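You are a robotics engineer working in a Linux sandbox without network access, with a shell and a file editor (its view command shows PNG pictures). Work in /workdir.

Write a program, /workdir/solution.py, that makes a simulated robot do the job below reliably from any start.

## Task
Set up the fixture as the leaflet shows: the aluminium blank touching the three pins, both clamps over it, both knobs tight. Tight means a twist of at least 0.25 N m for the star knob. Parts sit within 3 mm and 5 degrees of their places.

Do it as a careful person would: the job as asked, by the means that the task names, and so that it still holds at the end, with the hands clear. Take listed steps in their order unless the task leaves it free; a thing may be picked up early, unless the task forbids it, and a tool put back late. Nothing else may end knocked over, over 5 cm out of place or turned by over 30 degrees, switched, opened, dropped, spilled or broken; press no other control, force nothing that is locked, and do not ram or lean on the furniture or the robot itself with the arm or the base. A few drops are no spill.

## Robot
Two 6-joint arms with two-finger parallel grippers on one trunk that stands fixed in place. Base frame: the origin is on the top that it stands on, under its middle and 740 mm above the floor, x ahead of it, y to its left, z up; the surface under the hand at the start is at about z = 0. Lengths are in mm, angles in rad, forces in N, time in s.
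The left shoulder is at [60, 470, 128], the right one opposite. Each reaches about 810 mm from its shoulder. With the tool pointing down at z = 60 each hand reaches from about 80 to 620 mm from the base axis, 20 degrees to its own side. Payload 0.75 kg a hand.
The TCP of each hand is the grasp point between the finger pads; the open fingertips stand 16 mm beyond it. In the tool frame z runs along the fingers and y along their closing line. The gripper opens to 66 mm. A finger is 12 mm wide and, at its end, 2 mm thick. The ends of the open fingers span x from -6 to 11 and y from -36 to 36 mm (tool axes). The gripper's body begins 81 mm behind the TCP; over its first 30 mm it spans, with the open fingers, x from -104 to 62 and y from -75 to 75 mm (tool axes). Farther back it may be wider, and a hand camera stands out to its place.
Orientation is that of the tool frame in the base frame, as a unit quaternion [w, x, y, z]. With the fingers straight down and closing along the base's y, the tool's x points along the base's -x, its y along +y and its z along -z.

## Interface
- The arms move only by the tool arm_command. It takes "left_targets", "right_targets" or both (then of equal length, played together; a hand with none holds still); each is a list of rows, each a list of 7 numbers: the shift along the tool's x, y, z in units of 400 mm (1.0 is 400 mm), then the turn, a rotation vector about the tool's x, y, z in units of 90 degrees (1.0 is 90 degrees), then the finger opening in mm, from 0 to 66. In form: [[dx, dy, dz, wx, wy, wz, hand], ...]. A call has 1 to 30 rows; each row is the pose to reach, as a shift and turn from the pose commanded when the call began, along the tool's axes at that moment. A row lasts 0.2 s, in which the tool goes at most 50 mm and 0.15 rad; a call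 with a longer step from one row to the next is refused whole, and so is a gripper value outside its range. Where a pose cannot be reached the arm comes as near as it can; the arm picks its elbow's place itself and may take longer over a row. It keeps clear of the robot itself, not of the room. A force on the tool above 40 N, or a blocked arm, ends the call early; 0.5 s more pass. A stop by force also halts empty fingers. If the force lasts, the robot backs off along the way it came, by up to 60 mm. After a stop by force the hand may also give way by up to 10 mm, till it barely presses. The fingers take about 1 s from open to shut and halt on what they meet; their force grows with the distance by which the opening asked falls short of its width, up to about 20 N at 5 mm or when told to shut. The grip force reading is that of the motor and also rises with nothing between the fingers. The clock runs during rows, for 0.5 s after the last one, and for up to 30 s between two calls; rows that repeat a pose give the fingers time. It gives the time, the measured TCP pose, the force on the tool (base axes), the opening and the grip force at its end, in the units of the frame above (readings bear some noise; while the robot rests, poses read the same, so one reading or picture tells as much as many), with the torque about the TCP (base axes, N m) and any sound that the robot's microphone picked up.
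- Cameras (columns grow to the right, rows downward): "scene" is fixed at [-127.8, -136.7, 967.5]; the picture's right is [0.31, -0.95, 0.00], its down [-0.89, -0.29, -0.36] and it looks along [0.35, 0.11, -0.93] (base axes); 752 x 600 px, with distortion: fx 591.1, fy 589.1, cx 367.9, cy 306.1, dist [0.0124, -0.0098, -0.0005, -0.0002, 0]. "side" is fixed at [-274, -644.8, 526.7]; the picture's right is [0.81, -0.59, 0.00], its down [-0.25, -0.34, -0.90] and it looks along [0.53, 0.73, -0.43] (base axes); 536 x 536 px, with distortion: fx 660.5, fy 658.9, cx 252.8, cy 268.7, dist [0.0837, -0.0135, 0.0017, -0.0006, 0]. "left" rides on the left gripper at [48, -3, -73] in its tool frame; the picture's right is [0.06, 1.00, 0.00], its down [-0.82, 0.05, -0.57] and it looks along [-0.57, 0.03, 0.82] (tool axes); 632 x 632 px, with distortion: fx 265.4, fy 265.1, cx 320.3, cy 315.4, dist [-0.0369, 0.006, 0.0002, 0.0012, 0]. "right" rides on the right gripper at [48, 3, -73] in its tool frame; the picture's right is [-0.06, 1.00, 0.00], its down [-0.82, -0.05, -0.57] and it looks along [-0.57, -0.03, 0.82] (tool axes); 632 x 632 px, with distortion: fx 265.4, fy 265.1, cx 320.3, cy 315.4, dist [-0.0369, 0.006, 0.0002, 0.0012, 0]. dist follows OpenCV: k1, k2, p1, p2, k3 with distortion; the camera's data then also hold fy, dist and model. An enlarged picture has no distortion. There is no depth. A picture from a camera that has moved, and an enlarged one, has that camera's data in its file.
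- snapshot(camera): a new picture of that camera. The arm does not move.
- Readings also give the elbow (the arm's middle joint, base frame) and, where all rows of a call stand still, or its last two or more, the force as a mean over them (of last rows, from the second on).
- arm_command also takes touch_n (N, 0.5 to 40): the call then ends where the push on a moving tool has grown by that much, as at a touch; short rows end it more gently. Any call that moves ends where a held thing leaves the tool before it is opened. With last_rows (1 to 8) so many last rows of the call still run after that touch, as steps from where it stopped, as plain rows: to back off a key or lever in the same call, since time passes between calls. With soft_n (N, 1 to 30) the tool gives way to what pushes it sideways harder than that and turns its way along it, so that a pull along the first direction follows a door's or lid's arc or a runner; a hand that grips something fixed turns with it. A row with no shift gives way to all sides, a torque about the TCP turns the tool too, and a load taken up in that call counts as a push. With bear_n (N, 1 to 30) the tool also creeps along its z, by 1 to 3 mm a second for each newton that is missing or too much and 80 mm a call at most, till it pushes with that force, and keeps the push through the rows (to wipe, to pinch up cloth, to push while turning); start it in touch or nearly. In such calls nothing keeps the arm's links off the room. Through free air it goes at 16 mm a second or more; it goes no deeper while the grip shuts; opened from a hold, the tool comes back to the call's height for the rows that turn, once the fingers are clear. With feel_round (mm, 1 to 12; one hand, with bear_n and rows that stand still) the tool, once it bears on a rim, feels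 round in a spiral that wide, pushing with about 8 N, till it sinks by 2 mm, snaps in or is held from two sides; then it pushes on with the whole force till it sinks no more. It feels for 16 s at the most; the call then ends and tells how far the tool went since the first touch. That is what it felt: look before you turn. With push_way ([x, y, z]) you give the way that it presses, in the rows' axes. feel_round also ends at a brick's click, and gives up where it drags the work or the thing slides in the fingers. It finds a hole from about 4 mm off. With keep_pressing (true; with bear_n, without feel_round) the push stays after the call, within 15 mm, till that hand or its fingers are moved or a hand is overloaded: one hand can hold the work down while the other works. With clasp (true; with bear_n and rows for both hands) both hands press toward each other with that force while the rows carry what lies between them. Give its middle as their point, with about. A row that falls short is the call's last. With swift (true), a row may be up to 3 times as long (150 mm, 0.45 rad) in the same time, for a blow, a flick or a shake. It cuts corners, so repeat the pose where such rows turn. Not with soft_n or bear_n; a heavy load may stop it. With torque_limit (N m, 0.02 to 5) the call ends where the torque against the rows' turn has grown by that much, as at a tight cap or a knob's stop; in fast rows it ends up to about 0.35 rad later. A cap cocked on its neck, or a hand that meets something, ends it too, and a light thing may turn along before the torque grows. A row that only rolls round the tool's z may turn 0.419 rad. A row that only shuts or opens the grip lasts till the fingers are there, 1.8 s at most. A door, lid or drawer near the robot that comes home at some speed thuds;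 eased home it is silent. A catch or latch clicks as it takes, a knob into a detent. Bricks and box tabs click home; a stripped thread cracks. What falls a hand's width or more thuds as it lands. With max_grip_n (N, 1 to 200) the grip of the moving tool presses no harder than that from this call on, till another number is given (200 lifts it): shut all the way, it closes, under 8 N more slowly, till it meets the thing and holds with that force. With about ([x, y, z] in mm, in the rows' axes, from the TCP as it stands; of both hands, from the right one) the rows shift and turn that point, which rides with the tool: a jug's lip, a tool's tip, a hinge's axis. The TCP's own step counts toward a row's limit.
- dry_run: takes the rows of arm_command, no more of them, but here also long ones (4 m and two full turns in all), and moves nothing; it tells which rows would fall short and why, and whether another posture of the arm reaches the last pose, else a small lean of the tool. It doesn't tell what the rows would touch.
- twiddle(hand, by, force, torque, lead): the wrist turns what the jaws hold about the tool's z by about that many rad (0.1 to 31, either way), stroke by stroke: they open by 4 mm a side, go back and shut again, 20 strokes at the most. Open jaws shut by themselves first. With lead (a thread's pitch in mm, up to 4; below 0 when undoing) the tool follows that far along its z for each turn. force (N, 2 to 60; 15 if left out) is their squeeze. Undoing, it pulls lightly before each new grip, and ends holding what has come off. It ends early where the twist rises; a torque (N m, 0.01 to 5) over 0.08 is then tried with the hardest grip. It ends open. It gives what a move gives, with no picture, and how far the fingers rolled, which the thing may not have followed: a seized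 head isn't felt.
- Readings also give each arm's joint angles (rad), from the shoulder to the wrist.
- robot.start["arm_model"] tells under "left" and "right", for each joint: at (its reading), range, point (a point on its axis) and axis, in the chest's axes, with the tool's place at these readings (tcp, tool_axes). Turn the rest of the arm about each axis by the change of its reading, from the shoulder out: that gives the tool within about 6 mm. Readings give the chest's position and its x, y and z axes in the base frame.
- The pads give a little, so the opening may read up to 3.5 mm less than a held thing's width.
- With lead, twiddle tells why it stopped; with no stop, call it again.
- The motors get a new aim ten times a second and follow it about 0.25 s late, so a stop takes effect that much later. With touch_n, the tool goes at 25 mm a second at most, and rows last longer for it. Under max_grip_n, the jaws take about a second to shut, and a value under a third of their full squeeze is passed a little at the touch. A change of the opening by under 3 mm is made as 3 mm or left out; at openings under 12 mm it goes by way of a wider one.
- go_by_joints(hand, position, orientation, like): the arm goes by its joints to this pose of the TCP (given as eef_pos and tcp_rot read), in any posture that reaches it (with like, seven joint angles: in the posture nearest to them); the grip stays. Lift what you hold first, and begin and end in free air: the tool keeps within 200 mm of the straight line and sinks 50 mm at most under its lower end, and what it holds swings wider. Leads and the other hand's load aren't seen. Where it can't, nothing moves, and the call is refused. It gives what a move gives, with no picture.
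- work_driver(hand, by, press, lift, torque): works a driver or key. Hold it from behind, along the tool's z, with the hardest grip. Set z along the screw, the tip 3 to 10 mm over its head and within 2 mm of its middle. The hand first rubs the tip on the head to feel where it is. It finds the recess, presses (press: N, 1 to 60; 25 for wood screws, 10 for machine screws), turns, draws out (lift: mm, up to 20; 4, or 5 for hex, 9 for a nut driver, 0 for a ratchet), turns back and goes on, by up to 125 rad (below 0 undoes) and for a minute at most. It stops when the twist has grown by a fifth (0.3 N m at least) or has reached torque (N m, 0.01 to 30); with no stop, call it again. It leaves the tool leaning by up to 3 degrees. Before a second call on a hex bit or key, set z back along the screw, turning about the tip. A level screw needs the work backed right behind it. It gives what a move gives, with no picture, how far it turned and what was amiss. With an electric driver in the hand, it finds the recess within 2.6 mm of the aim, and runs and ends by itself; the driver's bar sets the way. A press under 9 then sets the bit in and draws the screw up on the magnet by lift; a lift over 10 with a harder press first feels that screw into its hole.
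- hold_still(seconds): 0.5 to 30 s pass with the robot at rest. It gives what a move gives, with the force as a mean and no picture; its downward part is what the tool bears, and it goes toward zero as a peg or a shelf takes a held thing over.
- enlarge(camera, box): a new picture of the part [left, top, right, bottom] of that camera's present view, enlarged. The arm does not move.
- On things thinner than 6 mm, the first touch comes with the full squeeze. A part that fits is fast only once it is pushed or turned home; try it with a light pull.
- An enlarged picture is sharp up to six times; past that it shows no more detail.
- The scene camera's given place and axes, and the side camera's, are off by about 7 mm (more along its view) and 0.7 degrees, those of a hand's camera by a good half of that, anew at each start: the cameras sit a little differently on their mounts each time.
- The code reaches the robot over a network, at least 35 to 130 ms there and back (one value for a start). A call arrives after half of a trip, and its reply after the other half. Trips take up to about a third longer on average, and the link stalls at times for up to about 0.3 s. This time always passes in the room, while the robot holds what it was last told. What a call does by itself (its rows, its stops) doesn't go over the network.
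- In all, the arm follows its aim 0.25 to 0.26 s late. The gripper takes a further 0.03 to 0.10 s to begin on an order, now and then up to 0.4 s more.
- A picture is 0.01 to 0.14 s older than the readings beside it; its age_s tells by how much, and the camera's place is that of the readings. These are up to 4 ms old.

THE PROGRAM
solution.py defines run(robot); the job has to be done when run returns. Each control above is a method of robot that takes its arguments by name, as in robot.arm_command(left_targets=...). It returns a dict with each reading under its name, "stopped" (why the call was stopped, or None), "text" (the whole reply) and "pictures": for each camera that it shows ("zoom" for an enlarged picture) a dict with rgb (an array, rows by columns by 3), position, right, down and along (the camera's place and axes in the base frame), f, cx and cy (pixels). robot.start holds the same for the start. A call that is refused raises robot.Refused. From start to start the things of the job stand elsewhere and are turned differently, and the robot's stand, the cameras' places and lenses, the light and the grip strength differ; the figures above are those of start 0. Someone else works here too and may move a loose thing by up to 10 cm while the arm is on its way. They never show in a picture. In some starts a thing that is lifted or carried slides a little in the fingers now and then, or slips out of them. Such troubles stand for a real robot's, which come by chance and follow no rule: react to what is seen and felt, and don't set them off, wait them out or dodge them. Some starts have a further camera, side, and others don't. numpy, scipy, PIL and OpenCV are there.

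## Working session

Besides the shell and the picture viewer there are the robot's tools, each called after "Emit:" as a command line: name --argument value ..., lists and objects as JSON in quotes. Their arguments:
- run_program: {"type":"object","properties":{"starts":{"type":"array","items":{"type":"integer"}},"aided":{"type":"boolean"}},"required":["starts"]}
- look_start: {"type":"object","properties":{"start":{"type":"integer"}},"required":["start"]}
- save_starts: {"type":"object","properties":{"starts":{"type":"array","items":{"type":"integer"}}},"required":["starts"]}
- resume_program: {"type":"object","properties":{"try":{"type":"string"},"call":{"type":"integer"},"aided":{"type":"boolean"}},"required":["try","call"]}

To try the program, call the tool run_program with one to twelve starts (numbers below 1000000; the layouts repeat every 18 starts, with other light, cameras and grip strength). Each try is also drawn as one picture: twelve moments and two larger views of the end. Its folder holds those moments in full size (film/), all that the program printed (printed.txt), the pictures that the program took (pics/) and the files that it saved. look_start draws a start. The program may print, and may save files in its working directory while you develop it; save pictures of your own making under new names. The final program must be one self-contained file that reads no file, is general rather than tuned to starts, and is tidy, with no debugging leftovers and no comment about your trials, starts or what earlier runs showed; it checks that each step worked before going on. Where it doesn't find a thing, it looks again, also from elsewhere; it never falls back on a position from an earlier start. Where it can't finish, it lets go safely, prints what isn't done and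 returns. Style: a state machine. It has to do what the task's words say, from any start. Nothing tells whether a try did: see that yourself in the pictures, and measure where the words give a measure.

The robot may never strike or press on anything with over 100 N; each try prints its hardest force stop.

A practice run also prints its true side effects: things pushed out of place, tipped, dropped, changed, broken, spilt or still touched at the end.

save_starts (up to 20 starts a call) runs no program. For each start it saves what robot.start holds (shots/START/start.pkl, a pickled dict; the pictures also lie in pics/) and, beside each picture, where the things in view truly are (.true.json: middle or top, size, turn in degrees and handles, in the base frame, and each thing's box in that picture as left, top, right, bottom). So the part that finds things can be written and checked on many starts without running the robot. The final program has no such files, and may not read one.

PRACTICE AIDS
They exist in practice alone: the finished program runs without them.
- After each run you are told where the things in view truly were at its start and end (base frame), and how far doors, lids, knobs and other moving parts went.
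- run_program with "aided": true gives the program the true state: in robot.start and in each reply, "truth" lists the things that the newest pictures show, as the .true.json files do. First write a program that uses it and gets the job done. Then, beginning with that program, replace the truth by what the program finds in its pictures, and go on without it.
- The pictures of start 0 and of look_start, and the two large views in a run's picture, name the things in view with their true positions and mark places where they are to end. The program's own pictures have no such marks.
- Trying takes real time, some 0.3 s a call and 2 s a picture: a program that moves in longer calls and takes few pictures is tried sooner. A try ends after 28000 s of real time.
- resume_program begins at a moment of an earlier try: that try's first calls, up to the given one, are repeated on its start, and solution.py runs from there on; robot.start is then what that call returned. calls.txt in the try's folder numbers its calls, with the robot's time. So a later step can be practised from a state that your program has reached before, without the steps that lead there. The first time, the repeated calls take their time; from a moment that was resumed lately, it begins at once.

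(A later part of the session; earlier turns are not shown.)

```bash
cd /workdir && cat src/50_plate.py src/52_parts.py src/55_rig.py src/60_terrain.py
```

```text
# ---------------------------------------------------------------- finding the plate

def hole_spots(view):
    """The places, at the plate's height, of dark round spots with an even rim."""
    centre, half = view.camera[:2, 3], 330
    chart = np.log(view.chart(centre, half, PLATE_HEIGHT).mean(2) + 6)
    seen = cv2.erode(np.isfinite(chart).astype(np.uint8), np.ones((17, 17))) > 0
    chart = np.nan_to_num(chart)
    y, x = np.mgrid[-10:11, -10:11]
    radius, bearing = np.hypot(x, y), np.arctan2(y, x)

    def mean_over(mask):
        return cv2.filter2D(chart, -1, mask / mask.sum())

    arcs = np.array([mean_over((abs(radius - 8.3) < 1.3) & (np.cos(bearing - k * math.pi / 4) > 0.9))
                     for k in range(8)])
    depth = (arcs.min(0) - mean_over(radius < 3.8) - 0.35 * np.ptp(arcs, axis=0)) * seen
    depth = cv2.GaussianBlur(depth, (0, 0), 1.5)
    rows, columns = np.nonzero((depth == cv2.dilate(depth, np.ones((15, 15)))) & (depth > 0.08))
    return np.c_[columns, rows] + centre - half


def grow_grid(spots, first, second):
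    """The spots that lie on the square grid through two neighbours, and their cells."""
    u = second - first
    grid = np.array([[u[0], -u[1], first[0]], [u[1], u[0], first[1]], [0, 0, 1]])
    for reach in (1, 1, 2, 2, 3, 5, 5):
        places = cv2.perspectiveTransform(spots[None], np.linalg.pinv(grid))[0]
        cells = np.round(places)
        on = (np.abs(places - cells).max(1) < (0.2 if reach < 3 else 0.1)) & (np.abs(cells).max(1) <= reach)
        if on.sum() >= 4 and np.linalg.matrix_rank(cells[on] - cells[on][0]) == 2:
            flat = np.linalg.lstsq(np.c_[cells[on], np.ones(on.sum())], spots[on], rcond=None)[0]
            slanted = cv2.findHomography(cells[on], spots[on])[0] if on.sum() >= 8 else None
            grid = np.r_[flat.T, [Z]] if slanted is None else slanted
    return spots[on], np.c_[30 * cells[on], np.zeros(on.sum())]


def label_match(view, T):
    """How many more of the white labels show than are missing, with the plate at T."""
    patch = np.array([[x, y, 0] for x in range(-3, 4) for y in range(-4, 5)])
    ground = view.colours(view.project(carry(T, HOLES + 15 * X))[None]).mean(-1)
    shades = view.colours(view.project(carry(T, LABELS[:, None] + patch))).mean(-1)
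    shades, ground = shades[np.isfinite(shades).all(1)], ground[np.isfinite(ground)]
    if not len(shades) or not len(ground):
        return 0.0
    dull, bright = np.percentile((shades + 6) / (np.median(ground) + 6), [15, 90], axis=1)
    return np.where((bright > 2.0) & (dull < 1.65), 1, -0.3).sum()


def find_plate(view):
    """The plate's pose, from its grid of holes and its labels; None if they are not plain."""
    spots = hole_spots(view)
    gaps = length(spots[:, None] - spots)
    grids = [grow_grid(spots, spots[i], spots[j]) for i in np.argsort(-(abs(gaps - 36) < 16).sum(1))[:8]
             for j in np.nonzero(abs(gaps[i] - 30) < 6)[0][:2]]
    spots, cells = max(grids, key=lambda grid: len(grid[0]), default=((), ()))
    if len(spots) < 7 or np.linalg.matrix_rank(cells - cells[0]) < 2:
        return None
    pixels = view.project(np.c_[spots, np.full(len(spots), PLATE_HEIGHT)])
    _, spin, place = cv2.solvePnP(cells, pixels, view.matrix, view.dist, flags=cv2.SOLVEPNP_SQPNP)
    grid = view.camera @ pose(place.ravel(), turn(spin))
    guesses = []
    for i, j, quarter in itertools.product(range(-5, 5), range(-5, 5), range(4)):
        shift = level(30 * i + 15, 30 * j + 15, 0, quarter * math.pi / 2)
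        strays = (length(cells[:, None] - carry(shift, HOLES)).min(1) > 1).sum()
        if strays < 2:
            guesses.append((label_match(view, grid @ shift) - 2 * strays, grid @ shift))
    guesses.sort(key=lambda guess: -guess[0])
    if not guesses or guesses[0][0] < 2 or any(guesses[0][0] - other[0] < 1 for other in guesses[1:]):
        return None
    return guesses[0][1] if guesses[0][1][2, 2] > 0.97 else None
# ---------------------------------------------------------------- finding the parts

WORK_AREA = np.array([[-20, -560], [620, 560]])
LEDGE = 19.0                                        # about the height of the rack and of the blank
PLAIN = 0.62                                        # the score of a part that is seen well from close by
ON_FLOOR = spread(10, 1.5, 1.5, 12)                 # what is unknown of a part that lies as its rest has it,
PROPPED = spread(10, 8, 15, 12)                     # and of one that may lie on something else


class Find:
    """A part as it was seen: how it rests, where, on what height, and how well it matched."""

    def __init__(self, kind, rest, T, floor, score):
        self.kind, self.rest, self.pose, self.floor, self.score = kind, rest, T, floor, score
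        self.place = carry(T, kind.middle)


class Blob:
    """A patch of a part's colour, in a window of the picture. The `unsure` pixels may or may not belong to it."""

    def __init__(self, view, kind, mask, unsure):
        self.view, self.kind, self.middle = view, kind, np.array([columns.mean(), rows.mean()])
        self.scale = view.scale(view.ground(self.middle, 15))
        margin = math.ceil(kind.radius * self.scale) + 4
        self.corner = np.array([columns.min(), rows.min()]) - margin
        window = np.s_[rows.min():rows.max() + 2 * margin + 1, columns.min():columns.max() + 2 * margin + 1]
        self.mask, self.open = np.pad(mask, margin)[window], np.pad((view.hidden == 0) & ~unsure, margin)[window]
        self.tones = np.stack([np.pad(tone, margin)[window] for tone in view.tones], -1)
        gap = cv2.distanceTransform((~self.mask).astype(np.uint8), cv2.DIST_L2, 3)
        rim = self.open & (gap > 3) & (gap < 3 + 4 * self.scale)
        self.alone = is_table(*self.tones[rim].T).sum() > 0.8 * rim.sum()
        self.mirrors = kind is KNOB or kind is PIN and not self.alone       # its flanks look like the ground

    def cover(self, solid, T):
        """The silhouette in the window, less the half pixel all round that painting adds."""
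        pixels = self.view.project(carry(T, solid.corners)) - self.corner - 0.5
        faces = solid is self.kind.body or not self.mirrors or solid.normals @ T[2, :3] > 0.3
        painted = solid.paint(np.zeros(self.mask.shape, np.uint8), pixels, self.view.eye(T), faces)
        return cv2.erode(painted, np.ones((2, 2), np.uint8)) > 0

    def centred(self, T):
        """T, shifted along the floor till the part's silhouette has its middle on the blob's."""
        for _ in range(2):
            rows, columns = np.nonzero(self.cover(self.kind.shown, T) & self.open)
            if len(rows):
                z, middle = carry(T, self.kind.middle)[2], self.corner + [columns.mean(), rows.mean()]
                T = shifted(T, self.view.ground(self.middle, z) - self.view.ground(middle, z))
        return T

    def match(self, T):
        """How well the part at T accounts for the blob, and the rest of its body for what else is there."""
        whole, body = self.cover(self.kind.shown, T), self.cover(self.kind.body, T)
        shown, rest = whole & self.open, body & ~whole & self.open
        core = shown & (cv2.erode(whole.astype(np.uint8), disc(CELL)) > 0)
        score = (shown & self.mask).sum() / max((core | self.mask & (whole | ~body)).sum(), 1)
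        around = self.open & ~body & ~self.mask
        if rest.any() and around.any():
            light, warm, _ = (self.tones[rest] - np.median(self.tones[around], 0)).T
            score -= 0.5 * ((abs(warm) < 0.1) & (abs(light) < 0.5)).sum() / body.sum()
        return score * (shown.sum() / max(whole.sum(), 1)) ** 0.25

    def bored(self):
        """Whether there is a dark hole in the blob."""
        inner = cv2.erode(self.mask.astype(np.uint8), np.ones((5, 5), np.uint8)) > 0
        light = self.tones[inner][:, 0]
        return len(light) > 0 and (light < min(np.median(light) - 0.9, -1.3)).mean() > 0.015

    def refine(self, rest, T, sigma, floor):
        """Fits the part to its edges. Lying otherwise than upright, or otherwise than on the floor, counts against it."""
        kind = self.kind
        seen = fit(self.view, kind, T, sigma, (5, 3, 1.5, 0.8, 0.5), pivot=kind.middle)
        gap = carry(seen.pose, kind.body.corners)[:, 2].min() - floor
        oddness = (0.03 * min(kind.turnovers[rest], 1) + 0.05 * (sigma is PROPPED)
                   + 0.03 * max(-gap - 2.5, 0) + 0.006 * max(gap - 2.5, 0) + 0.02 * max(gap - 20, 0))
        return Find(kind, rest, seen.pose, floor, self.match(seen.pose) * (0.6 + 0.4 * seen.score) - oddness)

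    def best_on(self, floor, rests, sigmas):
        """The likeliest way for the part to lie at that height."""
        kind, guesses = self.kind, []
        x, y, _ = self.view.ground(self.middle, floor + 15)
        for rest in rests:
            period = 360 // len(kind.spins) if abs(kind.rests[rest][2, 2]) > 0.999 else 360
            poses = [self.centred(level(x, y, floor, yaw * DEG) @ kind.rests[rest]) for yaw in range(0, period, 15)]
            guesses += sorted(((self.match(T), rest, T) for T in poses), key=lambda guess: -guess[0])[:2]
        best = max(match for match, _, _ in guesses)
        return max((self.refine(rest, T, sigma, floor) for match, rest, T in guesses if match > best - 0.15
                    for sigma in sigmas), key=lambda find: find.score)

    def identify(self, floor):
        """The likeliest way for the part to lie there: on the floor, on or against something, or in a hole."""
        kind = self.kind
        finds = [self.best_on(floor, kind.rests, [ON_FLOOR] if self.alone else [ON_FLOOR, PROPPED])]
        if not self.alone and finds[0].score > 0.2:
            finds.append(self.best_on(floor + LEDGE, kind.rests, [ON_FLOOR]))
            if kind is PIN and floor > 0:
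                finds.append(self.best_on(floor - SHANK, ["upright"], [ON_FLOOR]))
        return max(finds, key=lambda find: find.score - 0.03 * (find.floor != floor))


def find_parts(view, kind, floor, wanted, split=False):
    """The parts of that kind in the view, the plainest first.

    `floor` tells the height under a place, and `wanted` whether to look there. With `split`, patches of the
    part's shade are cut apart where their lightness steps, to tell a part from like things next to it.
    """
    square = np.ones((3, 3), np.uint8)
    mask = (kind.shade(*view.tones) & (view.hidden == 0)).astype(np.uint8)
    whole = mask = cv2.morphologyEx(cv2.morphologyEx(mask, cv2.MORPH_OPEN, square), cv2.MORPH_CLOSE, square)
    if split:
        steps = cv2.morphologyEx(cv2.GaussianBlur(view.tones[0], (0, 0), 0.8), cv2.MORPH_GRADIENT, square)
        mask = cv2.morphologyEx(whole * (steps < 0.12), cv2.MORPH_OPEN, square)
    usual = np.prod(np.sort(np.ptp(kind.shown.corners, axis=0))[1:])
    count, labels, stats, middles = cv2.connectedComponentsWithStats(mask)
    finds = []
    for k in range(1, count):
        place = view.ground(middles[k], 15)
        if 0.25 < stats[k, cv2.CC_STAT_AREA] / view.scale(place) ** 2 / usual < 2.2 and wanted(place):
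            patch = cv2.dilate((labels == k).astype(np.uint8), square, iterations=2 * split) & whole
            outlines = cv2.findContours(patch, cv2.RETR_EXTERNAL, cv2.CHAIN_APPROX_NONE)[0]
            outlines = [cv2.convexHull(np.concatenate(outlines))] if kind is PIN else outlines
            filled = cv2.drawContours(np.zeros_like(mask), outlines, -1, 1, cv2.FILLED) > 0
            blob = Blob(view, kind, filled & (view.hidden == 0), (whole > 0) & ~filled & split)
            if not (kind is PIN and blob.bored()):
                finds.append(blob.identify(floor(place)))
    return sorted(finds, key=lambda find: -find.score)


def overlap(view, kind, T):
    """How well the part's silhouette matches the pixels of its shade, in and close round it."""
    shown = view.silhouette(kind.shown, T)
    near = (cv2.dilate(shown, disc(10 * view.scale(T[:3, 3]))) > 0) & (view.hidden == 0)
    shown, shaded = shown[near] > 0, kind.shade(*view.tones)[near]
    return (shown & shaded).sum() / max((shown | shaded).sum(), 1)


def coloured_share(view, kind, T, shade):
    """The share of the part's silhouette that has that shade; NaN if hardly any of it shows."""
    shown = (cv2.erode(view.silhouette(kind.shown, T), np.ones((5, 5), np.uint8)) > 0) & (view.hidden == 0)
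    return shade(*view.tones)[shown].mean() if shown.sum() > 30 else math.nan
# ---------------------------------------------------------------- calibration

def finger_edges(view, solid, T):
    points, tangents = solid.contour(view.eye(T), 1.0)
    tips = points[:, 2] > -20
    return points[tips], tangents[tips], np.tile(DARK, (tips.sum(), 1))


def lever(offset):
    """Takes a step of a pose to the step of another that is fixed to it at this offset."""
    result = np.eye(6)
    result[:3, 3:] = np.cross(np.eye(3), offset).T
    return result


class Rig:
    """A Kalman filter over the joint offsets and camera mounts of both arms and the plate's pose."""

    PLATE_UNKNOWN = spread(100, 0.1, 0.05, 100) ** 2

    def __init__(self, arms):
        self.arms, self.plate = arms, None
        arm_spread = np.r_[np.array([1.2, 1.2, 1.2, 3, 1.5, 1.5]) * DEG, spread(3.5, 3.5, 0.45, 0.45)]
        self.covariance = np.diag(np.r_[np.tile(arm_spread, 2) ** 2, self.PLATE_UNKNOWN])

    def slope(self, arm, point):
        """How a pose that the arm's camera sees at the point changes with the filter's state."""
        first, tool = 12 * self.arms.index(arm), arm.tool
        slope = np.zeros((6, 30))
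        slope[:, first:first + 6] = arm.chain.twists(arm.q, point)
        slope[:, first + 6:first + 12] = lever(point - carry(tool, arm.mount[:3, 3])) @ np.kron(np.eye(2), tool[:3, :3])
        return slope

    def update(self, slope, miss, weight, noise):
        weight = np.linalg.solve(np.eye(6) + weight @ noise, weight)
        self.covariance = np.linalg.inv(np.linalg.inv(self.covariance) + slope.T @ weight @ slope)
        change = -self.covariance @ slope.T @ weight @ miss
        for arm, (offsets, step) in zip(self.arms, change[:24].reshape(2, 2, 6)):
            arm.chain.offsets += offsets
            arm.mount = moved(arm.mount, step)
        if self.plate is not None:
            self.plate = moved(self.plate, change[24:])

    def see_fingers(self, arm, picture):
        """Learns the camera's place on the gripper from the open fingertips, if they show well."""
        bare = View(picture, arm.tool @ arm.mount)
        seen = fit(bare, fingers(arm.width), arm.tool, spread(4, 4, 0.5, 0.5), (8, 5, 3, 1.5, 0.8, 0.5),
                   edges=finger_edges)
        if seen.score < 0.85:
            return False
        slope = self.slope(arm, arm.tool[:3, 3])
        slope[:, :6] = slope[:, 12:18] = 0
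        self.update(slope, step_between(arm.tool, seen.pose), seen.weight, np.diag(spread(0.3, 0.5, 1, 1) ** 2))
        return True

    def forget_plate(self, T):
        self.plate = level(*T[:2, 3], PLATE_HEIGHT, yaw_of(T))
        self.covariance[24:], self.covariance[:, 24:] = 0, 0
        self.covariance[24:, 24:] = np.diag(self.PLATE_UNKNOWN)

    def see_plate(self, arm, seen):
        """Takes in a sighting of the plate. One that lies far off means that the plate has been moved."""
        place = seen.pose[:3, 3]
        slope = self.slope(arm, place)
        slope[:, 24:] = -np.eye(6)
        arm_noise = lever(place - arm.tool[:3, 3]) * spread(0.5, 0.5, 0.2, 0.1)
        noise = arm_noise @ arm_noise.T
        expected = slope @ self.covariance @ slope.T + noise + np.linalg.inv(seen.weight + np.eye(6) / 1e4)
        miss = None if self.plate is None else step_between(self.plate, seen.pose)
        if miss is None or miss @ np.linalg.solve(expected, miss) > 50:
            self.forget_plate(seen.pose)
        self.update(slope, step_between(self.plate, seen.pose), seen.weight, noise)
# ---------------------------------------------------------------- what is in the way

CELL = 2.0
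MAP_CORNER = np.array([-160.0, -720.0])
MAP_PLACES = np.stack(np.meshgrid(np.arange(470), np.arange(720), indexing="ij"), -1) * CELL + MAP_CORNER
CLUTTER_HEIGHT = 38.0                               # assumed for whatever is not the bare table
LEAFLET_ZONE, LEAFLET_SLOPE, LEAFLET_HEIGHT = 400.0, 2.0, 270.0
POST = ((55, 45), (46, 70), (34, 110), (26, 600))   # the radius and height of each tier
ARM_BASE = ((105, 20), (65, 80), (48, 170))
RADII = np.array([-4, -2, 0, 2, 4, 7, 10, 15, 22])  # the clearances that are told apart
NOTHING = -100.0


def disc(radius):
    size = 2 * round(radius / CELL) + 1
    return cv2.getStructuringElement(cv2.MORPH_ELLIPSE, (size, size))


def grown(heights, radius):
    return (cv2.dilate if radius > 0 else cv2.erode)(heights, disc(abs(radius)))


def cells(points):
    index = np.round((np.asarray(points)[..., :2] - MAP_CORNER) / CELL).astype(int)
    return tuple(np.moveaxis(np.clip(index, 0, np.array(MAP_PLACES.shape[:2]) - 1), -1, 0))


class Terrain:
    """Height maps of the table: `firm` has what is known, `loose` also whatever was not seen to be bare."""

    def __init__(self, arms):
        self.clutter = np.ones(MAP_PLACES.shape[:2], bool)
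        self.robot = np.full(self.clutter.shape, NOTHING, np.float32)
        for centre, tiers in [(np.zeros(2), POST)] + [(arm.chain.shoulder[:2], ARM_BASE) for arm in arms]:
            for radius, height in tiers:
                self.robot[length(MAP_PLACES - centre) < radius] = height
        self.build([])

    def see(self, view, known, around=None):
        """Clears what shows as bare table or as a known solid. Around a place, a close view also adds clutter."""
        bare = is_table(*view.tones)
        for solid, T in known:
            bare |= cv2.dilate(view.silhouette(solid, T), disc(5 * view.scale(T[:3, 3]))) > 0
        shown = np.where(view.hidden > 0, 0, np.where(bare, 1, 2)).astype(np.uint8)
        places = np.dstack([MAP_PLACES, np.zeros(self.clutter.shape)])
        pixels = np.clip(view.project(places), -1e4, 1e4).astype(np.float32)
        shown = cv2.remap(shown, pixels, None, cv2.INTER_NEAREST)
        shown[unit(view.camera[:3, 3] - places)[..., 2] < 0.55] = 0
        if around is not None:
            shown[length(MAP_PLACES - around[:2]) > 90] = 0
            self.clutter |= cv2.morphologyEx((shown == 2).astype(np.uint8), cv2.MORPH_OPEN, disc(2)) > 0
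        self.clutter &= shown != 1

    def build(self, known):
        """Makes the maps, with a copy grown by each of the radii. Broad clutter at the back is a leaflet."""
        clutter = cv2.morphologyEx(self.clutter.astype(np.uint8), cv2.MORPH_OPEN, disc(2))
        back = clutter * (MAP_PLACES[..., 0] > LEAFLET_ZONE)
        self.leaflets = cv2.morphologyEx(back, cv2.MORPH_OPEN, np.ones((65, 65), np.uint8)) > 0
        rise = np.minimum(np.cumsum(self.leaflets, 0) * CELL * LEAFLET_SLOPE + 20, LEAFLET_HEIGHT)
        firm = np.maximum(self.robot, np.where(self.leaflets, rise, NOTHING)).astype(np.float32)
        for corners in (carry(T, piece) for solid, T in known for piece in solid.pieces):
            hull = cv2.convexHull(np.stack(cells(corners)[::-1], -1).astype(np.int32))
            firm = np.maximum(firm, cv2.fillConvexPoly(np.full_like(firm, NOTHING), hull, corners[:, 2].max()))
        loose = np.maximum(firm, np.where(clutter & ~self.leaflets, CLUTTER_HEIGHT, NOTHING)).astype(np.float32)
        self.firm, self.loose = (np.array([grown(heights, radius) for radius in RADII]) for heights in (firm, loose))
        self.space = CELL * cv2.distanceTransform((loose < 0).astype(np.uint8), cv2.DIST_L2, 5)

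    def height(self, place):
        return self.firm[RADII == 0][0][cells(place)]

    @staticmethod
    def clearance(maps, points):
        """How far each point is from anything on the maps; below 0, how deep it is in it."""
        return np.minimum(RADII[:, None], points[:, 2] - maps[(slice(None), *cells(points))]).max(0)
```

```bash
cd /workdir && cat src/65_plan.py
```

```text
# ---------------------------------------------------------------- planning

MOST_TILT = 66 * DEG
HOVER = 17.0                                        # how high a load is carried over what is under it
RELAY_COST = 5.0                                    # of putting a part down to take it anew
SPOTS = np.array(list(itertools.product(range(110, 471, 20), range(-380, 381, 20))), float)
GRIPPER_POINTS = GRIPPER.frame(10)


@functools.cache
def hand_points(opening):
    """Points on the fingers and the gripper, and the distance that each is to keep beyond the bare minimum."""
    pads = oblong(-6, 11, -opening / 2 - 2, opening / 2 + 2, 16)
    points = np.r_[fingers(opening).frame(4), pads, GRIPPER_POINTS]
    return points, np.where(points[:, 2] < -55, 8.0, 0.0)


def lowest(T, opening):
    """The height of the hand's lowest point, with the tool at T."""
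    return (hand_points(opening)[0] @ T[2, :3]).min() + T[2, 3]


def leaning(T, opening):
    """The cost of the tool's lean; infinite if it is too much, or takes the hand down to the table."""
    points, margins = hand_points(opening)
    tilt = angle_between(T[:3, 2], -Z)
    if tilt > MOST_TILT or (points @ T[2, :3] + T[2, 3] - margins).min() < 0:
        return math.inf
    return 1.2 * (tilt / (30 * DEG)) ** 2


def off_floor(T, opening, floor):
    """The tool pose, a little higher if the fingertips would touch the floor."""
    return up(T, min(max(floor + 2.5 - lowest(T, opening), 0), 7))


def holds(kind, T):
    """The grips that can be laid on a part at T, as (grip, the part's spin, the slope of the closing line)."""
    for grip, spin in itertools.product(kind.grips, kind.spins):
        _, slant, steepness = grip.held[:3, :3] @ (T[2, :3] @ spin[:3, :3])
        if abs(slant) < 0.4 and -steepness > math.cos(MOST_TILT):
            yield grip, spin, slant


def stances(kind, now, spin, grip):
    """The ways to put a part down that the grip allows, as (cost of what is left to do, (rest, stance))."""
    choices = {rest: stance @ spin if rest == now else stance for rest, stance in kind.rests.items()
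               if rest == now or kind.turnovers[rest] < kind.turnovers[now]}
    costs = [3 * RELAY_COST * kind.turnovers[rest] + leaning(up(stance @ inverse(grip.held), 5), grip.release)
             for rest, stance in choices.items()]
    return cheapest(costs, choices.items())


def crowding(clearance):
    return 10 * math.exp(-clearance / 2.5) if clearance > 0 else 10 - max(2 * clearance, 0.2 * clearance - 8)


def stretch(arm, places):
    """A rough cost of working at these places with the arm."""
    distance = length(places - arm.chain.shoulder[:2])
    return np.exp((distance - 560) / 30) + np.exp((230 - distance) / 30)


class Planner:
    """Chooses poses and ways for the hands by their costs."""

    def __init__(self, arms, rig, terrain):
        self.arms, self.rig, self.terrain = arms, rig, terrain

    def floor(self, place):
        on_plate = (np.abs(carry(inverse(self.rig.plate), place)[:2]) < PLATE_HALF).all()
        return PLATE_HEIGHT if on_plate else 0.0

    def effort(self, arm, T, opening, rise=35.0):
        """How awkward it is to come down to the tool pose from `rise` above it; infinite if it cannot be."""
        lean = leaning(T, opening)
        if lean == math.inf:
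            return math.inf
        q, spare = arm.chain.backward(up(T, rise))
        if spare < 5 or arm.chain.room(q) < 0.12 or q[4] < 0.25:
            return math.inf
        points, margins = hand_points(opening)
        points = carry(T, points)
        firm, loose = ((Terrain.clearance(maps, points) - margins).min()
                       for maps in (self.terrain.firm, self.terrain.loose))
        if firm < -2:
            return math.inf
        return (lean + crowding(loose) + 10 * (firm < 0) + 2 * math.exp(-spare / 25)
                + 3 * math.exp((170 - length(arm.chain.outward(T))) / 30) + 0.4 * q[3] ** 2 + 0.3 * (q[5] / 2.5) ** 4)

    def viewpoint(self, arm, place, distance, roll):
        """A tool pose from which the camera looks down on the place, with about that roll."""
        aside = unit(np.cross(place - arm.chain.shoulder, Z))
        rotations = [turn(aside * tilt * DEG) @ down(yaw * DEG)
                     for tilt in (0, 15, 30, -15, -30) for yaw in range(0, 360, 20)]
        poses = [pose(place - rotation @ [30, 0, distance], rotation) for rotation in rotations]
        costs = [self.effort(arm, T, OPEN, 0) + 0.5 * abs(arm.chain.backward(T)[0][5] - roll) for T in poses]
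        return next((T for _, T in cheapest(costs, poses)[:8] if arm.reaches(T)), None)

    def seats(self, arm, step, grip, held):
        """The step's seats that the arm can take the part to, as (cost, seat), the best first."""
        costs, plate = [], self.rig.plate
        end_on = step.kind is PIN and angle_between(carry(inverse(held), arm.mount[:3, 3]), Z) < 18 * DEG
        for seat in step.seats:
            T = plate @ seat @ inverse(held)
            facing = T[:3, 0] @ (plate[:3, 3] - T[:3, 3]) / 80
            costs.append(self.effort(arm, T, grip.release, step.entry + HOVER) + 0.3 * (1 - facing) + 3 * end_on)
        return cheapest(costs, step.seats)

    def seat_costs(self, step):
        """The cost of seating the part, for each arm and each grip that can."""
        return {(arm, grip): cost for arm in self.arms for grip in step.kind.grips if grip.seats
                for cost, _ in self.seats(arm, step, grip, grip.held)[:1]}

    def outlook(self, step, rest, stance, receiver):
        """A function that gives the cost of going on with the part, once it is put down in that stance on a spot."""
        kind, seat = step.kind, self.rig.plate @ step.seats[0]
        if kind.turnovers[rest] < 1:
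            return lambda spot: 0.2 * abs(wrap(yaw_of(spot @ stance) - yaw_of(seat), 2 * math.pi / len(step.seats)))
        takes = [(T, grip.opening) for grip, spin, slant in holds(kind, stance) if abs(slant) < 0.1 and not grip.cost
                 and leaning(T := off_floor(stance @ spin @ inverse(grip.held), grip.opening, 0), grip.opening) < math.inf
                 and any(other != rest for _, (other, _) in stances(kind, rest, spin, grip))]
        return lambda spot: min([30.0] + [self.effort(receiver, spot @ T, opening) for T, opening in takes])

    def put_down(self, arm, step, grip, held, choices, receiver):
        """A free place on the table for the part, handy for the receiver; None if there is none."""
        merits = (np.maximum(step.kind.radius + 35 - self.terrain.space[cells(SPOTS)], 0) / 6
                  + stretch(receiver, SPOTS) + stretch(arm, SPOTS) / 4 + length(SPOTS - arm.tool[:2, 3]) / 500)
        free = [k for k in np.argsort(merits) if self.terrain.space[cells(SPOTS[k])] > step.kind.radius + 8]
        spots = [(merits[k], level(*SPOTS[k], 0, yaw * DEG)) for k in free[:48:2] for yaw in range(0, 360, 30)]
        for _, (rest, stance) in choices:
            outlook, tool = self.outlook(step, rest, stance, receiver), stance @ inverse(held)
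            costs = [merit + self.effort(arm, up(spot @ tool, 5), grip.release) for merit, spot in spots]
            costs = [cost if cost == math.inf else cost + outlook(spot) for cost, (_, spot) in zip(costs, spots)]
            for _, (_, spot) in cheapest(costs, spots)[:4]:
                if arm.reaches(spot @ tool):
                    return spot @ stance
        return None

    def grasp(self, step, find, shunned):
        """The best way to take the part, to its seat or else to a better place; None if there is none."""
        seating = self.seat_costs(step)
        if not seating:
            return None
        (seater, _), least = min(seating.items(), key=lambda item: item[1])
        ways, costs, turns_over = [], [], find.kind.turnovers[find.rest] >= 1
        for grip, spin, slant in holds(find.kind, find.pose):
            choices = stances(find.kind, find.rest, spin, grip)
            for arm, opening in itertools.product(self.arms, (grip.opening, grip.release)):
                plan = Plan(arm, grip, opening, find, spin, choices, arm if turns_over else seater)
                cost = (self.effort(arm, plan.goal, opening) + grip.cost + 2 * (opening < grip.opening)
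                        + 10 * slant ** 2 + 4 * sum(map(plan.like, shunned)))
                ways += [(plan, [])] + [(plan, [choice]) for choice in choices]
                costs += [cost + seating.get((arm, grip), math.inf)]
                costs += [cost + RELAY_COST + least + left for left, _ in choices]
        for _, (plan, choice) in cheapest(costs, ways)[:40]:
            arm, grip, plan.direct = plan.arm, plan.grip, not choice
            if arm.reaches(plan.goal) and (
                    plan.direct or self.put_down(arm, step, grip, grip.held, choice, plan.receiver) is not None):
                return plan
        return None

    def free_rolls(self, arm, T):
        """The least and the most roll that the hand can turn to from the tool pose."""
        q, ends = arm.chain.backward(T)[0], []
        for step in (-0.1, 0.1):
            roll = q[5]
            while self.effort(arm, arm.chain.forward(np.r_[q[:5], roll + step]), SCREWING.opening, 0) < math.inf:
                roll += step
            ends.append(roll)
        return ends

    def route(self, arm, goal, load):
        """The poses that lead to the goal. `load`, the points of what is held, goes low and round the clutter."""
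        points, margins = hand_points(arm.opening or 30.0)
        points, margins = np.r_[points, load], np.r_[margins, np.zeros(len(load))]
        chain, best = arm.chain, (math.inf, None)
        for cost, stops, height in self.detours(arm, goal):
            if cost > best[0]:
                break
            poses = [arm.tool] + [chain.forward(q) for q in chain.path(arm.q, [*stops, goal], 30.0)]
            poses = self.lifted(arm, poses, points, height, len(load) > 0) + [goal]
            for T, before in zip(poses, [arm.tool] + poses):
                (q, spare), placed = chain.backward(T), carry(T, points)
                clearance = (np.minimum(Terrain.clearance(self.terrain.loose, placed), placed[:, 2]) - margins).min()
                cost += (max(10 - clearance, 0) ** 2 + 3000 * max(0.05 - chain.room(q), 0) + 10 * max(-spare, 0)
                         + 2 * max(160 - length(chain.outward(T)), 0))
                if len(load):
                    cost += length((T - before)[:3, 3]) * placed[-len(load):, 2].min() / 250
            best = min(best, (cost, poses), key=lambda way: way[0])
        return best[1]

    @staticmethod
    def detours(arm, goal):
        """Ways to the goal, as (cost, stops on the way, least height), the cheapest first."""
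        chain, start = arm.chain, arm.tool
        ends = [chain.backward(T)[0] for T in (start, goal)]
        half = pose((start + goal)[:3, 3] / 2, chain.forward(np.mean(ends, 0))[:3, :3])
        aside = unit(np.cross((goal - start)[:3, 3], Z))
        outward = unit((half[:3, 3] - chain.shoulder) * [1, 1, 0] + 60 * X)
        hub = chain.backward(pose(chain.shoulder * [1, 1, 0] + 330 * outward + 150 * Z, down(0)))[0]
        ways = [(0, []), (30, [chain.forward(np.r_[hub[:5], q[5]]) for q in ends])]
        ways += [(abs(shift) / 20, [shifted(half, shift * aside)]) for shift in (-150, -100, -50, 50, 100, 150)]
        return sorted(((cost + height / 10, stops, height) for cost, stops in ways for height in (0, 130, 200)),
                      key=lambda way: way[0])

    def lifted(self, arm, poses, points, height, low):
        """The poses raised to the height, and by ramps over what lies on the table. If `low`, no higher than that."""
        tops = np.clip(self.terrain.loose[RADII == 15][0], 0, 80) + HOVER
        heights = np.array([(tops[cells(placed)] - placed[:, 2]).max() + T[2, 3]
                            for T in poses for placed in [carry(T, points)]])
        kept = [0, -1] if low else slice(None)
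        heights[kept] = np.maximum(heights, [T[2, 3] for T in poses])[kept]
        way = np.r_[0, np.cumsum(length(np.diff([T[:2, 3] for T in poses], axis=0)) + 5)]
        heights = np.maximum((heights - 0.7 * np.abs(way - way[:, None])).max(1), height)
        return [self.at_height(arm, T, z) for T, z in zip(poses, heights)]

    @staticmethod
    def at_height(arm, T, height):
        """The pose at that height, drawn in as far as it takes to reach it."""
        T = up(T, height - T[2, 3])
        return shifted(T, -1.2 * max(4 - arm.chain.backward(T)[1], 0) * unit(arm.chain.outward(T)))


class Plan:
    """A way to take a part. `goal` is the tool's pose; unless `direct`, the part is put down on the way."""

    def __init__(self, arm, grip, opening, find, spin, stances, receiver):
        self.arm, self.grip, self.opening = arm, grip, opening
        self.direct, self.stances, self.receiver = True, stances, receiver
        self.aim(find, spin)

    def aim(self, find, spin):
        self.part = find.pose @ spin
        self.goal = off_floor(self.part @ inverse(self.grip.held), self.opening, find.floor)

    def follow(self, find):
        """Keeps the grip, for the part as it is seen now."""
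        self.aim(find, min(find.kind.spins, key=lambda spin: length(step_between(self.part, find.pose @ spin)[3:])))

    def like(self, other):
        step = step_between(self.goal, other.goal)
        return self.arm is other.arm and length(step[:3]) < 25 and length(step[3:]) < 25 * DEG


def cheapest(costs, things):
    """The things of finite cost, as (cost, thing), the cheapest first."""
    return sorted(((cost, thing) for cost, thing in zip(costs, things) if cost < math.inf), key=lambda pair: pair[0])
```

```bash
cd /workdir && cat src/70_job.py
```

```text
# ---------------------------------------------------------------- the state machine

SURVEYS = ([(300, 170, 280), (430, 250, 280), (150, 250, 280)],
           [(370, 350, 240), (390, 90, 240), (270, 90, 240), (170, 150, 240), (230, 320, 240)])
TIGHT = 0.36                                        # N m, with a margin over what is asked
MOST_TROUBLES, MOST_GRASPS, MOST_SURVEYS = 14, 18, 4        # for each step


class State(enum.Enum):
    SURVEY = "look the table over"
    CALIBRATE = "calibrate the arms on the plate"
    NEXT = "turn to the next step"
    LOCATE = "take a close look at a part"
    GRASP = "pick the part up"
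    RELAY = "put it down where it is easier to take"
    SEAT = "put it in its place"
    VERIFY = "see whether it sits well"
    TIGHTEN = "screw the knob down"
    RECOVER = "get back to a safe state"
    CHECK = "look the whole fixture over"
    GIVE_UP = "let go"
    DONE = "done"


class Job:
    """Each state is a method of its name that returns the next state, or raises Trouble."""

    def __init__(self, robot):
        self.robot, self.arms = robot, [Arm(robot, side) for side in ("left", "right")]
        self.rig, self.terrain = Rig(self.arms), Terrain(self.arms)
        self.planner = Planner(self.arms, self.rig, self.terrain)
        self.arm, self.step, self.calibrated = self.arms[0], None, []
        self.done = {}                              # the finished steps, with their parts' poses on the plate
        self.shots, self.hints = [], {}             # the last survey, and where it suggests parts of each kind
        self.snags = []                             # the places where a part could not be taken since then
        self.find = self.plan = None                # the part to take, and how
        self.held = None                            # its pose in the tool frame, while it is held
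        self.left_at = None                         # its pose on the plate, once it has been let go there
        self.tight, self.shunned, self.trouble = False, [], None
        self.troubles = self.grasps = self.surveys = 0

    def run(self):
        state = State.SURVEY
        while state is not State.DONE:
            try:
                state = getattr(self, state.name.lower())()
            except (Trouble, self.robot.Refused) as trouble:
                self.trouble, self.troubles = trouble, self.troubles + 1
                state = (State.DONE if state is State.GIVE_UP
                         else State.RECOVER if self.troubles <= MOST_TROUBLES else State.GIVE_UP)
        for step in STEPS:
            if step not in self.done:
                print(f"Not done: {step.name}" + (f" ({self.trouble})" if step is self.step else ""))

    # ------------------------------------------------------------ states

    def survey(self):
        if self.surveys == MOST_SURVEYS:
            self.trouble = Trouble("the plate or the part was not found")
            return State.GIVE_UP
        stops, self.surveys = SURVEYS[self.surveys % 2], self.surveys + 1
        self.shots, self.hints, self.snags = [], {}, []
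        for arm in sorted(self.arms, key=lambda arm: arm is not self.arm):
            self.arm = arm
            arm.grip(OPEN)
            for stop in [pose((x, arm.sign * y, z), down(0)) for x, y, z in stops] + [arm.parking]:
                self.travel(stop) if self.calibrated else arm.go(stop)
                self.shots.append(Shot(arm))
                if arm not in self.calibrated:
                    self.rig.see_fingers(arm, self.shots[-1].picture)
                self.sight_plate(self.shots[-1])
        if self.rig.plate is None:
            return State.SURVEY
        self.map_survey()
        return State.CALIBRATE

    def calibrate(self):
        for arm in self.arms[::-1]:
            if arm not in self.calibrated:
                self.use(arm)
                sightings = [self.sight_plate(self.look_at(self.rig.plate[:3, 3], distance, roll))
                             for distance, roll in ((140, 0), (100, 1.4), (100, -1.4))]
                if sum(sighting is not None for sighting in sightings) < 2:
                    return State.SURVEY
                self.calibrated.append(arm)
                self.map_survey()
        return State.NEXT

    def next(self):
        step = next((step for step in STEPS if step not in self.done), None)
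        if step is not self.step:
            self.step, self.left_at, self.tight, self.shunned = step, None, False, []
            self.troubles = self.grasps = self.surveys = 0
        return State.CHECK if step is None else State.LOCATE

    def locate(self):
        kind, hints = self.step.kind, self.hints_of(self.step.kind)
        if not hints:
            return State.SURVEY
        place = hints.pop(0)
        self.use(min(self.arms, key=lambda arm: stretch(arm, place[:2]) + (arm is not self.arm)))
        self.arm.grip(OPEN)
        shot = self.look_at(place, 115, np.clip(self.arm.q[5], -1.5, 1.5))
        finds = self.loose_parts(shot, kind, place, 170)
        plain = [find for find in finds if find.score > PLAIN]
        if not plain:
            hints[:0] = [find.place for find in finds[:1] if find.score > 0.45 and length(find.place - place) > 30]
            return State.LOCATE
        self.find = min(plain, key=lambda find: length(find.place - place))
        hints[:] = [hint for hint in hints if length(hint - self.find.place) > 40]
        self.terrain.see(shot.view(), self.fixture() + [(kind.body, self.find.pose)], self.find.place)
        return State.GRASP

    def grasp(self):
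        kind, self.grasps = self.step.kind, self.grasps + 1
        if self.grasps > MOST_GRASPS:
            return State.GIVE_UP
        self.terrain.build(self.fixture())
        self.plan = plan = self.planner.grasp(self.step, self.find, self.shunned)
        if plan is None:
            raise Trouble("there is no way to take the part to its place")
        arm, grip = plan.arm, plan.grip
        self.use(arm)
        arm.grip(plan.opening)
        self.shunned.append(plan)
        for _ in range(3):
            self.travel(self.hover(plan.goal, carry(plan.part, kind.body.corners)))
            finds = self.loose_parts(Shot(arm), kind, self.find.place, 45)
            if not finds or finds[0].score < PLAIN - 0.1:
                raise Trouble("the part is not where it was")
            self.find, before = finds[0], plan.goal
            plan.follow(self.find)
            change = step_between(before, plan.goal)
            if length(change[3:]) > 15 * DEG or length(change[:3]) > 25 or abs(change[2]) > 8:
                self.shunned.remove(plan)
                return State.GRASP
            if length(change[:2]) < 4:
                break
        above = up(plan.goal, (arm.tool - plan.goal)[2, 3])
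        arm.settle(above, within=1.2)
        if arm.press(up(plan.goal, 1), lag=4) > 3.5:
            raise Trouble("the fingers came down on something")
        if arm.force[2] > 7:
            arm.ease()
        else:
            arm.settle(plan.goal, within=0.9)
        arm.grip(0)
        if not grip.fits(arm.width):
            raise Trouble("the fingers did not close on the part")
        self.held = moved(grip.held, step_between(grip.held, inverse(arm.tool) @ plan.part) * [1, 0, 1, 0, 1, 0])
        arm.go(up(arm.tool, 20), pace=CAREFUL)
        self.sight_load(Shot(arm))
        self.find = None
        if not plan.direct:
            return State.RELAY
        self.shunned.remove(plan)
        return State.SEAT

    def relay(self):
        arm, plan, kind = self.arm, self.plan, self.step.kind
        for _ in range(4):
            place = self.planner.put_down(arm, self.step, plan.grip, self.held, plan.stances, plan.receiver)
            if place is None:
                raise Trouble("there is no room to put the part down")
            self.travel(up(place @ inverse(self.held), 25))
            shot = Shot(arm)
            self.sight_load(shot)
            middle = carry(place, kind.middle)
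            self.terrain.see(shot.view([(kind.body, shot.tool @ self.held)], 3), self.fixture(), middle)
            self.terrain.build(self.fixture())
            goal = place @ inverse(self.held)
            if (self.terrain.space[cells(middle)] > kind.radius
                    and self.planner.effort(arm, up(goal, 5), plan.grip.release) < math.inf):
                break
        arm.settle(up(goal, 10), within=0.8)
        arm.press(up(goal, -8), lag=4)
        self.let_go()
        self.hints_of(kind).insert(0, middle)
        return State.LOCATE

    def seat(self):
        arm, step = self.arm, self.step
        seats = self.planner.seats(arm, step, self.plan.grip, self.held)
        seat = next((seat for _, seat in seats[:4] if arm.reaches(self.rig.plate @ seat @ inverse(self.held))), None)
        if seat is None:
            return State.RELAY
        near = shifted(seat, [3, -3, 0]) if step.kind is BLANK else seat
        self.travel(up(self.rig.plate @ near @ inverse(self.held), step.entry + HOVER))
        goal, tip = self.sight_seat(near)
        if length((goal - arm.tool)[:2, 3]) > 12:
            return State.SEAT
        arm.settle(up(goal, step.entry + 8), tip, 1.0)
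        for aside in (0, 0, X, -X, Y, -Y):
            goal, tip = self.sight_seat(near)
            goal = shifted(goal, aside)
            arm.settle(up(goal, step.entry + 3), tip)
            depth = -0.5 if step.kind is BLANK else 3
            if arm.press(up(goal, step.entry - 5), tip) < 2 and arm.press(up(goal, -depth), tip) < depth + 3:
                break
            arm.ease()
            arm.go(up(arm.tool, (goal - arm.tool)[2, 3] + step.entry + 7), pace=SLOW)
        else:
            raise Trouble("the part does not go into its place")
        if step.kind is BLANK:
            self.slide_home(shifted(goal, self.rig.plate[:3, :3] @ (seat - near)[:3, 3]))
        self.left_at = seat
        self.let_go()
        return State.VERIFY

    def verify(self):
        step, seat = self.step, self.left_at
        seen = self.sight_seated(Shot(self.arm), step, seat)
        if seen is None:
            seen = self.sight_seated(self.look_at(carry(self.rig.plate, seat[:3, 3]), 100, 0), step, seat)
        if seen is not None and step.kind is KNOB:
            self.left_at = level(*seat[:2, 3], np.clip(seen[2, 3], CLAMP_HEIGHT, THREAD_START), yaw_of(seen))
            if not self.tight:
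                return State.TIGHTEN
            if seen[2, 3] > CLAMP_HEIGHT + 4.5:
                self.tight = False
                raise Trouble("the knob is stiff but not down")
        if seen is not None and (step.kind is KNOB or step.sits_well(seat, seen, min(0.2 * self.grasps, 1))):
            self.done[step] = seat
            self.terrain.build(self.fixture())
            return State.NEXT
        self.left_at, self.tight = None, False
        self.hints_of(step.kind).insert(0, carry(self.rig.plate, seat[:3, 3]))
        if seen is None:
            raise Trouble("the part is not in its place")
        self.find = Find(step.kind, "upright", self.rig.plate @ seen, PLATE_HEIGHT, 1.0)
        return State.GRASP

    def tighten(self):
        arm, sixth = self.arm, math.pi / 3
        low, high = self.planner.free_rolls(arm, self.screwing_pose(self.rig.plate))
        if high - low < 1.5 * sixth:
            raise Trouble("there is no room to turn the knob")
        arm.grip(SCREWING.opening)
        friction, turned, stiff = 0.1, 0.0, False
        while not self.tight:
            if turned > 65:
                raise Trouble("the knob turns without getting tight")
            back = int(arm.q[5] > high - 0.9) if stiff else math.floor((arm.q[5] - low) / sixth)
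            self.take_knob(-back * sixth)
            start = arm.q[5]
            if stiff:
                self.tight, stiff = self.wrench(friction, min(high, start + 0.9)), False
            else:
                try:
                    arm.roll(high - start, torque_limit=0.3)
                    friction = float(np.clip(arm.twist, 0.08, 0.2))
                except Stopped:
                    stiff = True
            angle = arm.q[5] - start
            drop = min(angle / (2 * math.pi) * THREAD_LEAD, self.left_at[2, 3] - CLAMP_HEIGHT)
            self.left_at, turned = self.left_at @ level(0, 0, -drop, -angle), turned + max(angle, 2)
            arm.grip(SCREWING.opening)
        self.left_at[2, 3] = CLAMP_HEIGHT
        arm.go(up(arm.tool, 45), pace=CAREFUL)
        return State.VERIFY

    def recover(self):
        arm = self.arm
        if self.held is not None and self.plan.grip.fits(arm.width):
            arm.go(up(arm.tool, 30), pace=CAREFUL)
            return State.RELAY
        if self.held is not None or self.find is not None:
            place = arm.tool[:3, 3] * [1, 1, 0] if self.held is not None else self.find.place
            self.hints_of(self.step.kind).insert(0, place)
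            self.snags += [place] * (self.held is None)
        self.held = self.find = None
        arm.grip(min(max(arm.width + 12, arm.opening), OPEN))
        arm.go(self.planner.at_height(arm, arm.tool, max(arm.tool[2, 3], 100)), pace=CAREFUL)
        if len(self.calibrated) < len(self.arms):
            return State.SURVEY
        return State.NEXT if self.left_at is None else State.VERIFY

    def check(self):
        doubts = list(STEPS)
        for roll in (0, 1.5, -1.5):
            shot = self.look_at(self.rig.plate[:3, 3], 120, roll)
            doubts = [step for step in doubts if (seen := self.sight_seated(shot, step, self.done[step])) is None
                      or not step.sits_well(self.done[step], seen, 1.2)]
            if not doubts:
                break
        for step in doubts:
            print(f"In doubt: {step.name}")
        self.travel(self.arm.parking)
        return State.DONE

    def give_up(self):
        arm = self.arm
        if self.held is not None:
            arm.press(up(arm.tool, -arm.tool[2, 3]), lag=4)
            self.let_go()
        arm.grip(OPEN)
        self.travel(arm.parking)
        return State.DONE

    # ------------------------------------------------------------ moves

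    def use(self, arm):
        """Makes this the working arm, and parks the other."""
        if arm is not self.arm:
            self.travel(self.arm.parking)
            self.arm = arm

    def travel(self, goal):
        arm, loaded = self.arm, self.held is not None
        load = carry(self.held, self.step.kind.body.frame(6)) if loaded else np.zeros((0, 3))
        for _ in range(3):
            miss = step_between(arm.tool, goal)
            if length(miss[:3]) < 6 and length(miss[3:]) < 3 * DEG:
                return
            arm.go(*self.planner.route(arm, goal, load), pace=CARRYING if loaded else FAST)
        if length((goal - arm.tool)[:3, 3]) > 20:
            raise Trouble("the arm does not get there")

    def hover(self, goal, corners):
        """The goal, raised till the fingertips clear the part with these corners and any clutter."""
        return up(goal, max(corners[:, 2].max(), CLUTTER_HEIGHT) + 13 - lowest(goal, self.arm.opening))

    def let_go(self):
        arm, self.held = self.arm, None
        arm.ease()
        arm.grip(self.plan.grip.release)
        arm.go(up(arm.tool, 50), pace=CAREFUL)

    def slide_home(self, home):
        """Slides the blank against the two pins and then against the third, and leans on them lightly."""
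        self.arm.ease()
        for x, y in ((3, 0), (0, 1), (-2, 2), (-2, 2), (-2, 2), (-1, 1)):
            self.arm.go(shifted(home, self.rig.plate[:3, :3] @ [x, y, 0.5]), pace=SLOW)

    def screwing_pose(self, plate):
        """The tool's pose on the knob, with the roll that is nearest to its present one."""
        poses = [plate @ self.left_at @ spin @ inverse(SCREWING.held) for spin in KNOB.spins]
        return min(poses, key=lambda T: abs(self.arm.chain.backward(T)[0][5] - self.arm.q[5]))

    def take_knob(self, roll):
        """Rolls the open hand by that much, centres it on the knob and shuts it."""
        arm = self.arm
        if roll:
            arm.roll(roll)
        plate = self.sight_plate(Shot(arm), [(KNOB.body, self.rig.plate @ self.left_at)])
        goal = self.screwing_pose(self.rig.plate if plate is None else plate)
        if (arm.tool - goal)[2, 3] > 10:
            arm.settle(up(goal, 20), within=1.2)
        arm.settle(goal, within=0.9)
        arm.grip(0)
        if not SCREWING.fits(arm.width):
            raise Trouble("the fingers did not close on the knob's flats")

    def wrench(self, friction, limit):
        """Turns the knob on in short steps, till it is tight or pries the fingers apart. Tells if it is tight."""
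        arm, width, most = self.arm, self.arm.width, 0.0
        while arm.q[5] < limit and most < TIGHT and arm.width < width + 1.2:
            arm.roll(0.07)
            most = max(most, arm.twist - friction)
        return most > 0.8 * TIGHT

    # ------------------------------------------------------------ looks

    def fixture(self, plate=None, without=None):
        """The solids of the plate and of what is on it."""
        plate = self.rig.plate if plate is None else plate
        return [(PLATE.body, plate), (STUD_RODS, plate)] + [
            (step.kind.body, plate @ seat) for step, seat in self.done.items() if step is not without]

    def map_survey(self):
        self.terrain.clutter[:] = True
        for shot in self.shots:
            self.terrain.see(shot.view(), self.fixture())
        self.terrain.build(self.fixture())

    def look_at(self, place, distance, roll):
        goal = self.planner.viewpoint(self.arm, place, distance, roll)
        if goal is None:
            raise Trouble("there is nowhere to look from")
        self.travel(goal)
        return Shot(self.arm)

    def loose_parts(self, shot, kind, near=None, within=math.inf):
        """The parts of that kind in the shot, other than those in place and those in the leaflets' pictures."""
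        def wanted(place):
            return (((place[:2] > WORK_AREA[0]) & (place[:2] < WORK_AREA[1])).all()
                    and self.terrain.height(place) < 70 and (near is None or length((place - near)[:2]) < within))

        view = shot.view(self.fixture()[0 if kind is KNOB else 2:], 2.0)
        finds = find_parts(view, kind, self.planner.floor, wanted)
        if near is not None and all(find.score < PLAIN for find in finds):
            finds += find_parts(view, kind, self.planner.floor, wanted, split=True)
        for find in finds:
            find.score -= 0.05 * sum(length(find.place - snag) < 25 for snag in self.snags)
        return sorted(finds, key=lambda find: -find.score)

    def hints_of(self, kind):
        """The places that are still to be tried for such a part, the likeliest first."""
        if kind not in self.hints:
            self.hints[kind] = []
            finds = [find for shot in self.shots for find in self.loose_parts(shot, kind)]
            for find in sorted(finds, key=lambda find: -find.score):
                if find.score > 0.4 and all(length(find.place - hint) > 35 for hint in self.hints[kind]):
                    self.hints[kind].append(find.place)
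        return self.hints[kind]

    def sight_plate(self, shot, covers=()):
        """Where the shot, which has to be the newest, shows the plate; None if it does not."""
        def fitted(guess):
            view = shot.view([*covers, *self.fixture(guess)[1:]])
            return fit(view, PLATE, guess, spread(5, 5, 2, 2), (5, 3, 1.5, 0.8, 0.5))

        sightings = [fitted(self.rig.plate)] if shot.arm in self.calibrated else []
        if not sightings or sightings[0].score < 0.7:
            guess = find_plate(shot.view(covers))
            sightings += [] if guess is None else [fitted(guess)]
        seen = max(sightings, key=lambda sighting: sighting.score, default=None)
        if seen is None or seen.score < 0.6 or seen.count < 80:
            return None
        from_tool = inverse(shot.tool) @ seen.pose
        self.rig.see_plate(shot.arm, seen)
        return shot.tool @ from_tool

    def sight_load(self, shot):
        """Finds how the part lies in the fingers, where it may have slid."""
        kind, view = self.step.kind, shot.view()
        if not self.plan.grip.fits(shot.width):
            raise Trouble("the part has slipped out")
        view.camera = shot.arm.mount
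        pivot, sigma = carry(inverse(self.held), PINCH), np.r_[3, 1, 3, np.array([0.5, 1, 0.5]) * kind.wobble]
        seen = fit(view, kind, self.held, sigma, pivot=pivot)
        if seen.score < 0.65:
            starts = [pose(PINCH + [x, 0, z], turn(Y * lean * DEG)) @ pose(-PINCH) @ self.held
                      for x, z, lean in itertools.product((-5, 0, 5), (0, 5), (-20, 0, 20))]
            seen = max([seen] + [fit(view, kind, T, sigma, pivot=pivot) for T in starts],
                       key=lambda other: (1 + other.score) * overlap(view, kind, other.pose) + 0.25 * (other is seen))
        if seen.score < 0.35:
            raise Trouble("the part is not seen in the fingers")
        self.held = seen.pose

    def sight_seat(self, seat):
        """The tool pose that takes the held part to the seat, and the part's tip in the tool frame."""
        shot = Shot(self.arm)
        self.sight_load(shot)
        plate = self.sight_plate(shot, [(self.step.kind.body, shot.tool @ self.held)])
        goal = (self.rig.plate if plate is None else plate) @ seat @ inverse(self.held)
        return goal, carry(self.held, self.step.tip)

    def sight_seated(self, shot, step, seat):
        """The pose on the plate of the part that should be at the seat; None if it is not seen there."""
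        kind = step.kind
        plate = self.sight_plate(shot, [(kind.body, self.rig.plate @ seat)])
        plate = self.rig.plate if plate is None else plate
        higher = [(solid, T) for solid, T in self.fixture(plate, step)[2:]
                  if carry(T, solid.corners)[:, 2].max() > carry(plate @ seat, kind.body.corners)[:, 2].max() + 2]
        view = shot.view(higher)
        if kind is KNOB:
            starts = [plate @ level(*seat[:2, 3], z, yaw_of(seat) + yaw * DEG)
                      for z in (CLAMP_HEIGHT, THREAD_START) for yaw in (0, 20, 40)]
            seen = max((fit(view, kind, T, spread(0.5, 3, 1, 8), pivot=kind.middle) for T in starts),
                       key=Sighting.matched)
            there = coloured_share(view, kind, seen.pose, is_red) < 0.15
        else:
            seen = fit(view, kind, plate @ seat, spread(3, 3, 1, 4), (5, 3, 1.5, 0.8, 0.5), pivot=kind.middle)
            there = coloured_share(view, kind, seen.pose, kind.shade) > 0.35 and seen.score > 0.3
        return inverse(plate) @ seen.pose if there else None


def run(robot):
    Job(robot).run()
```

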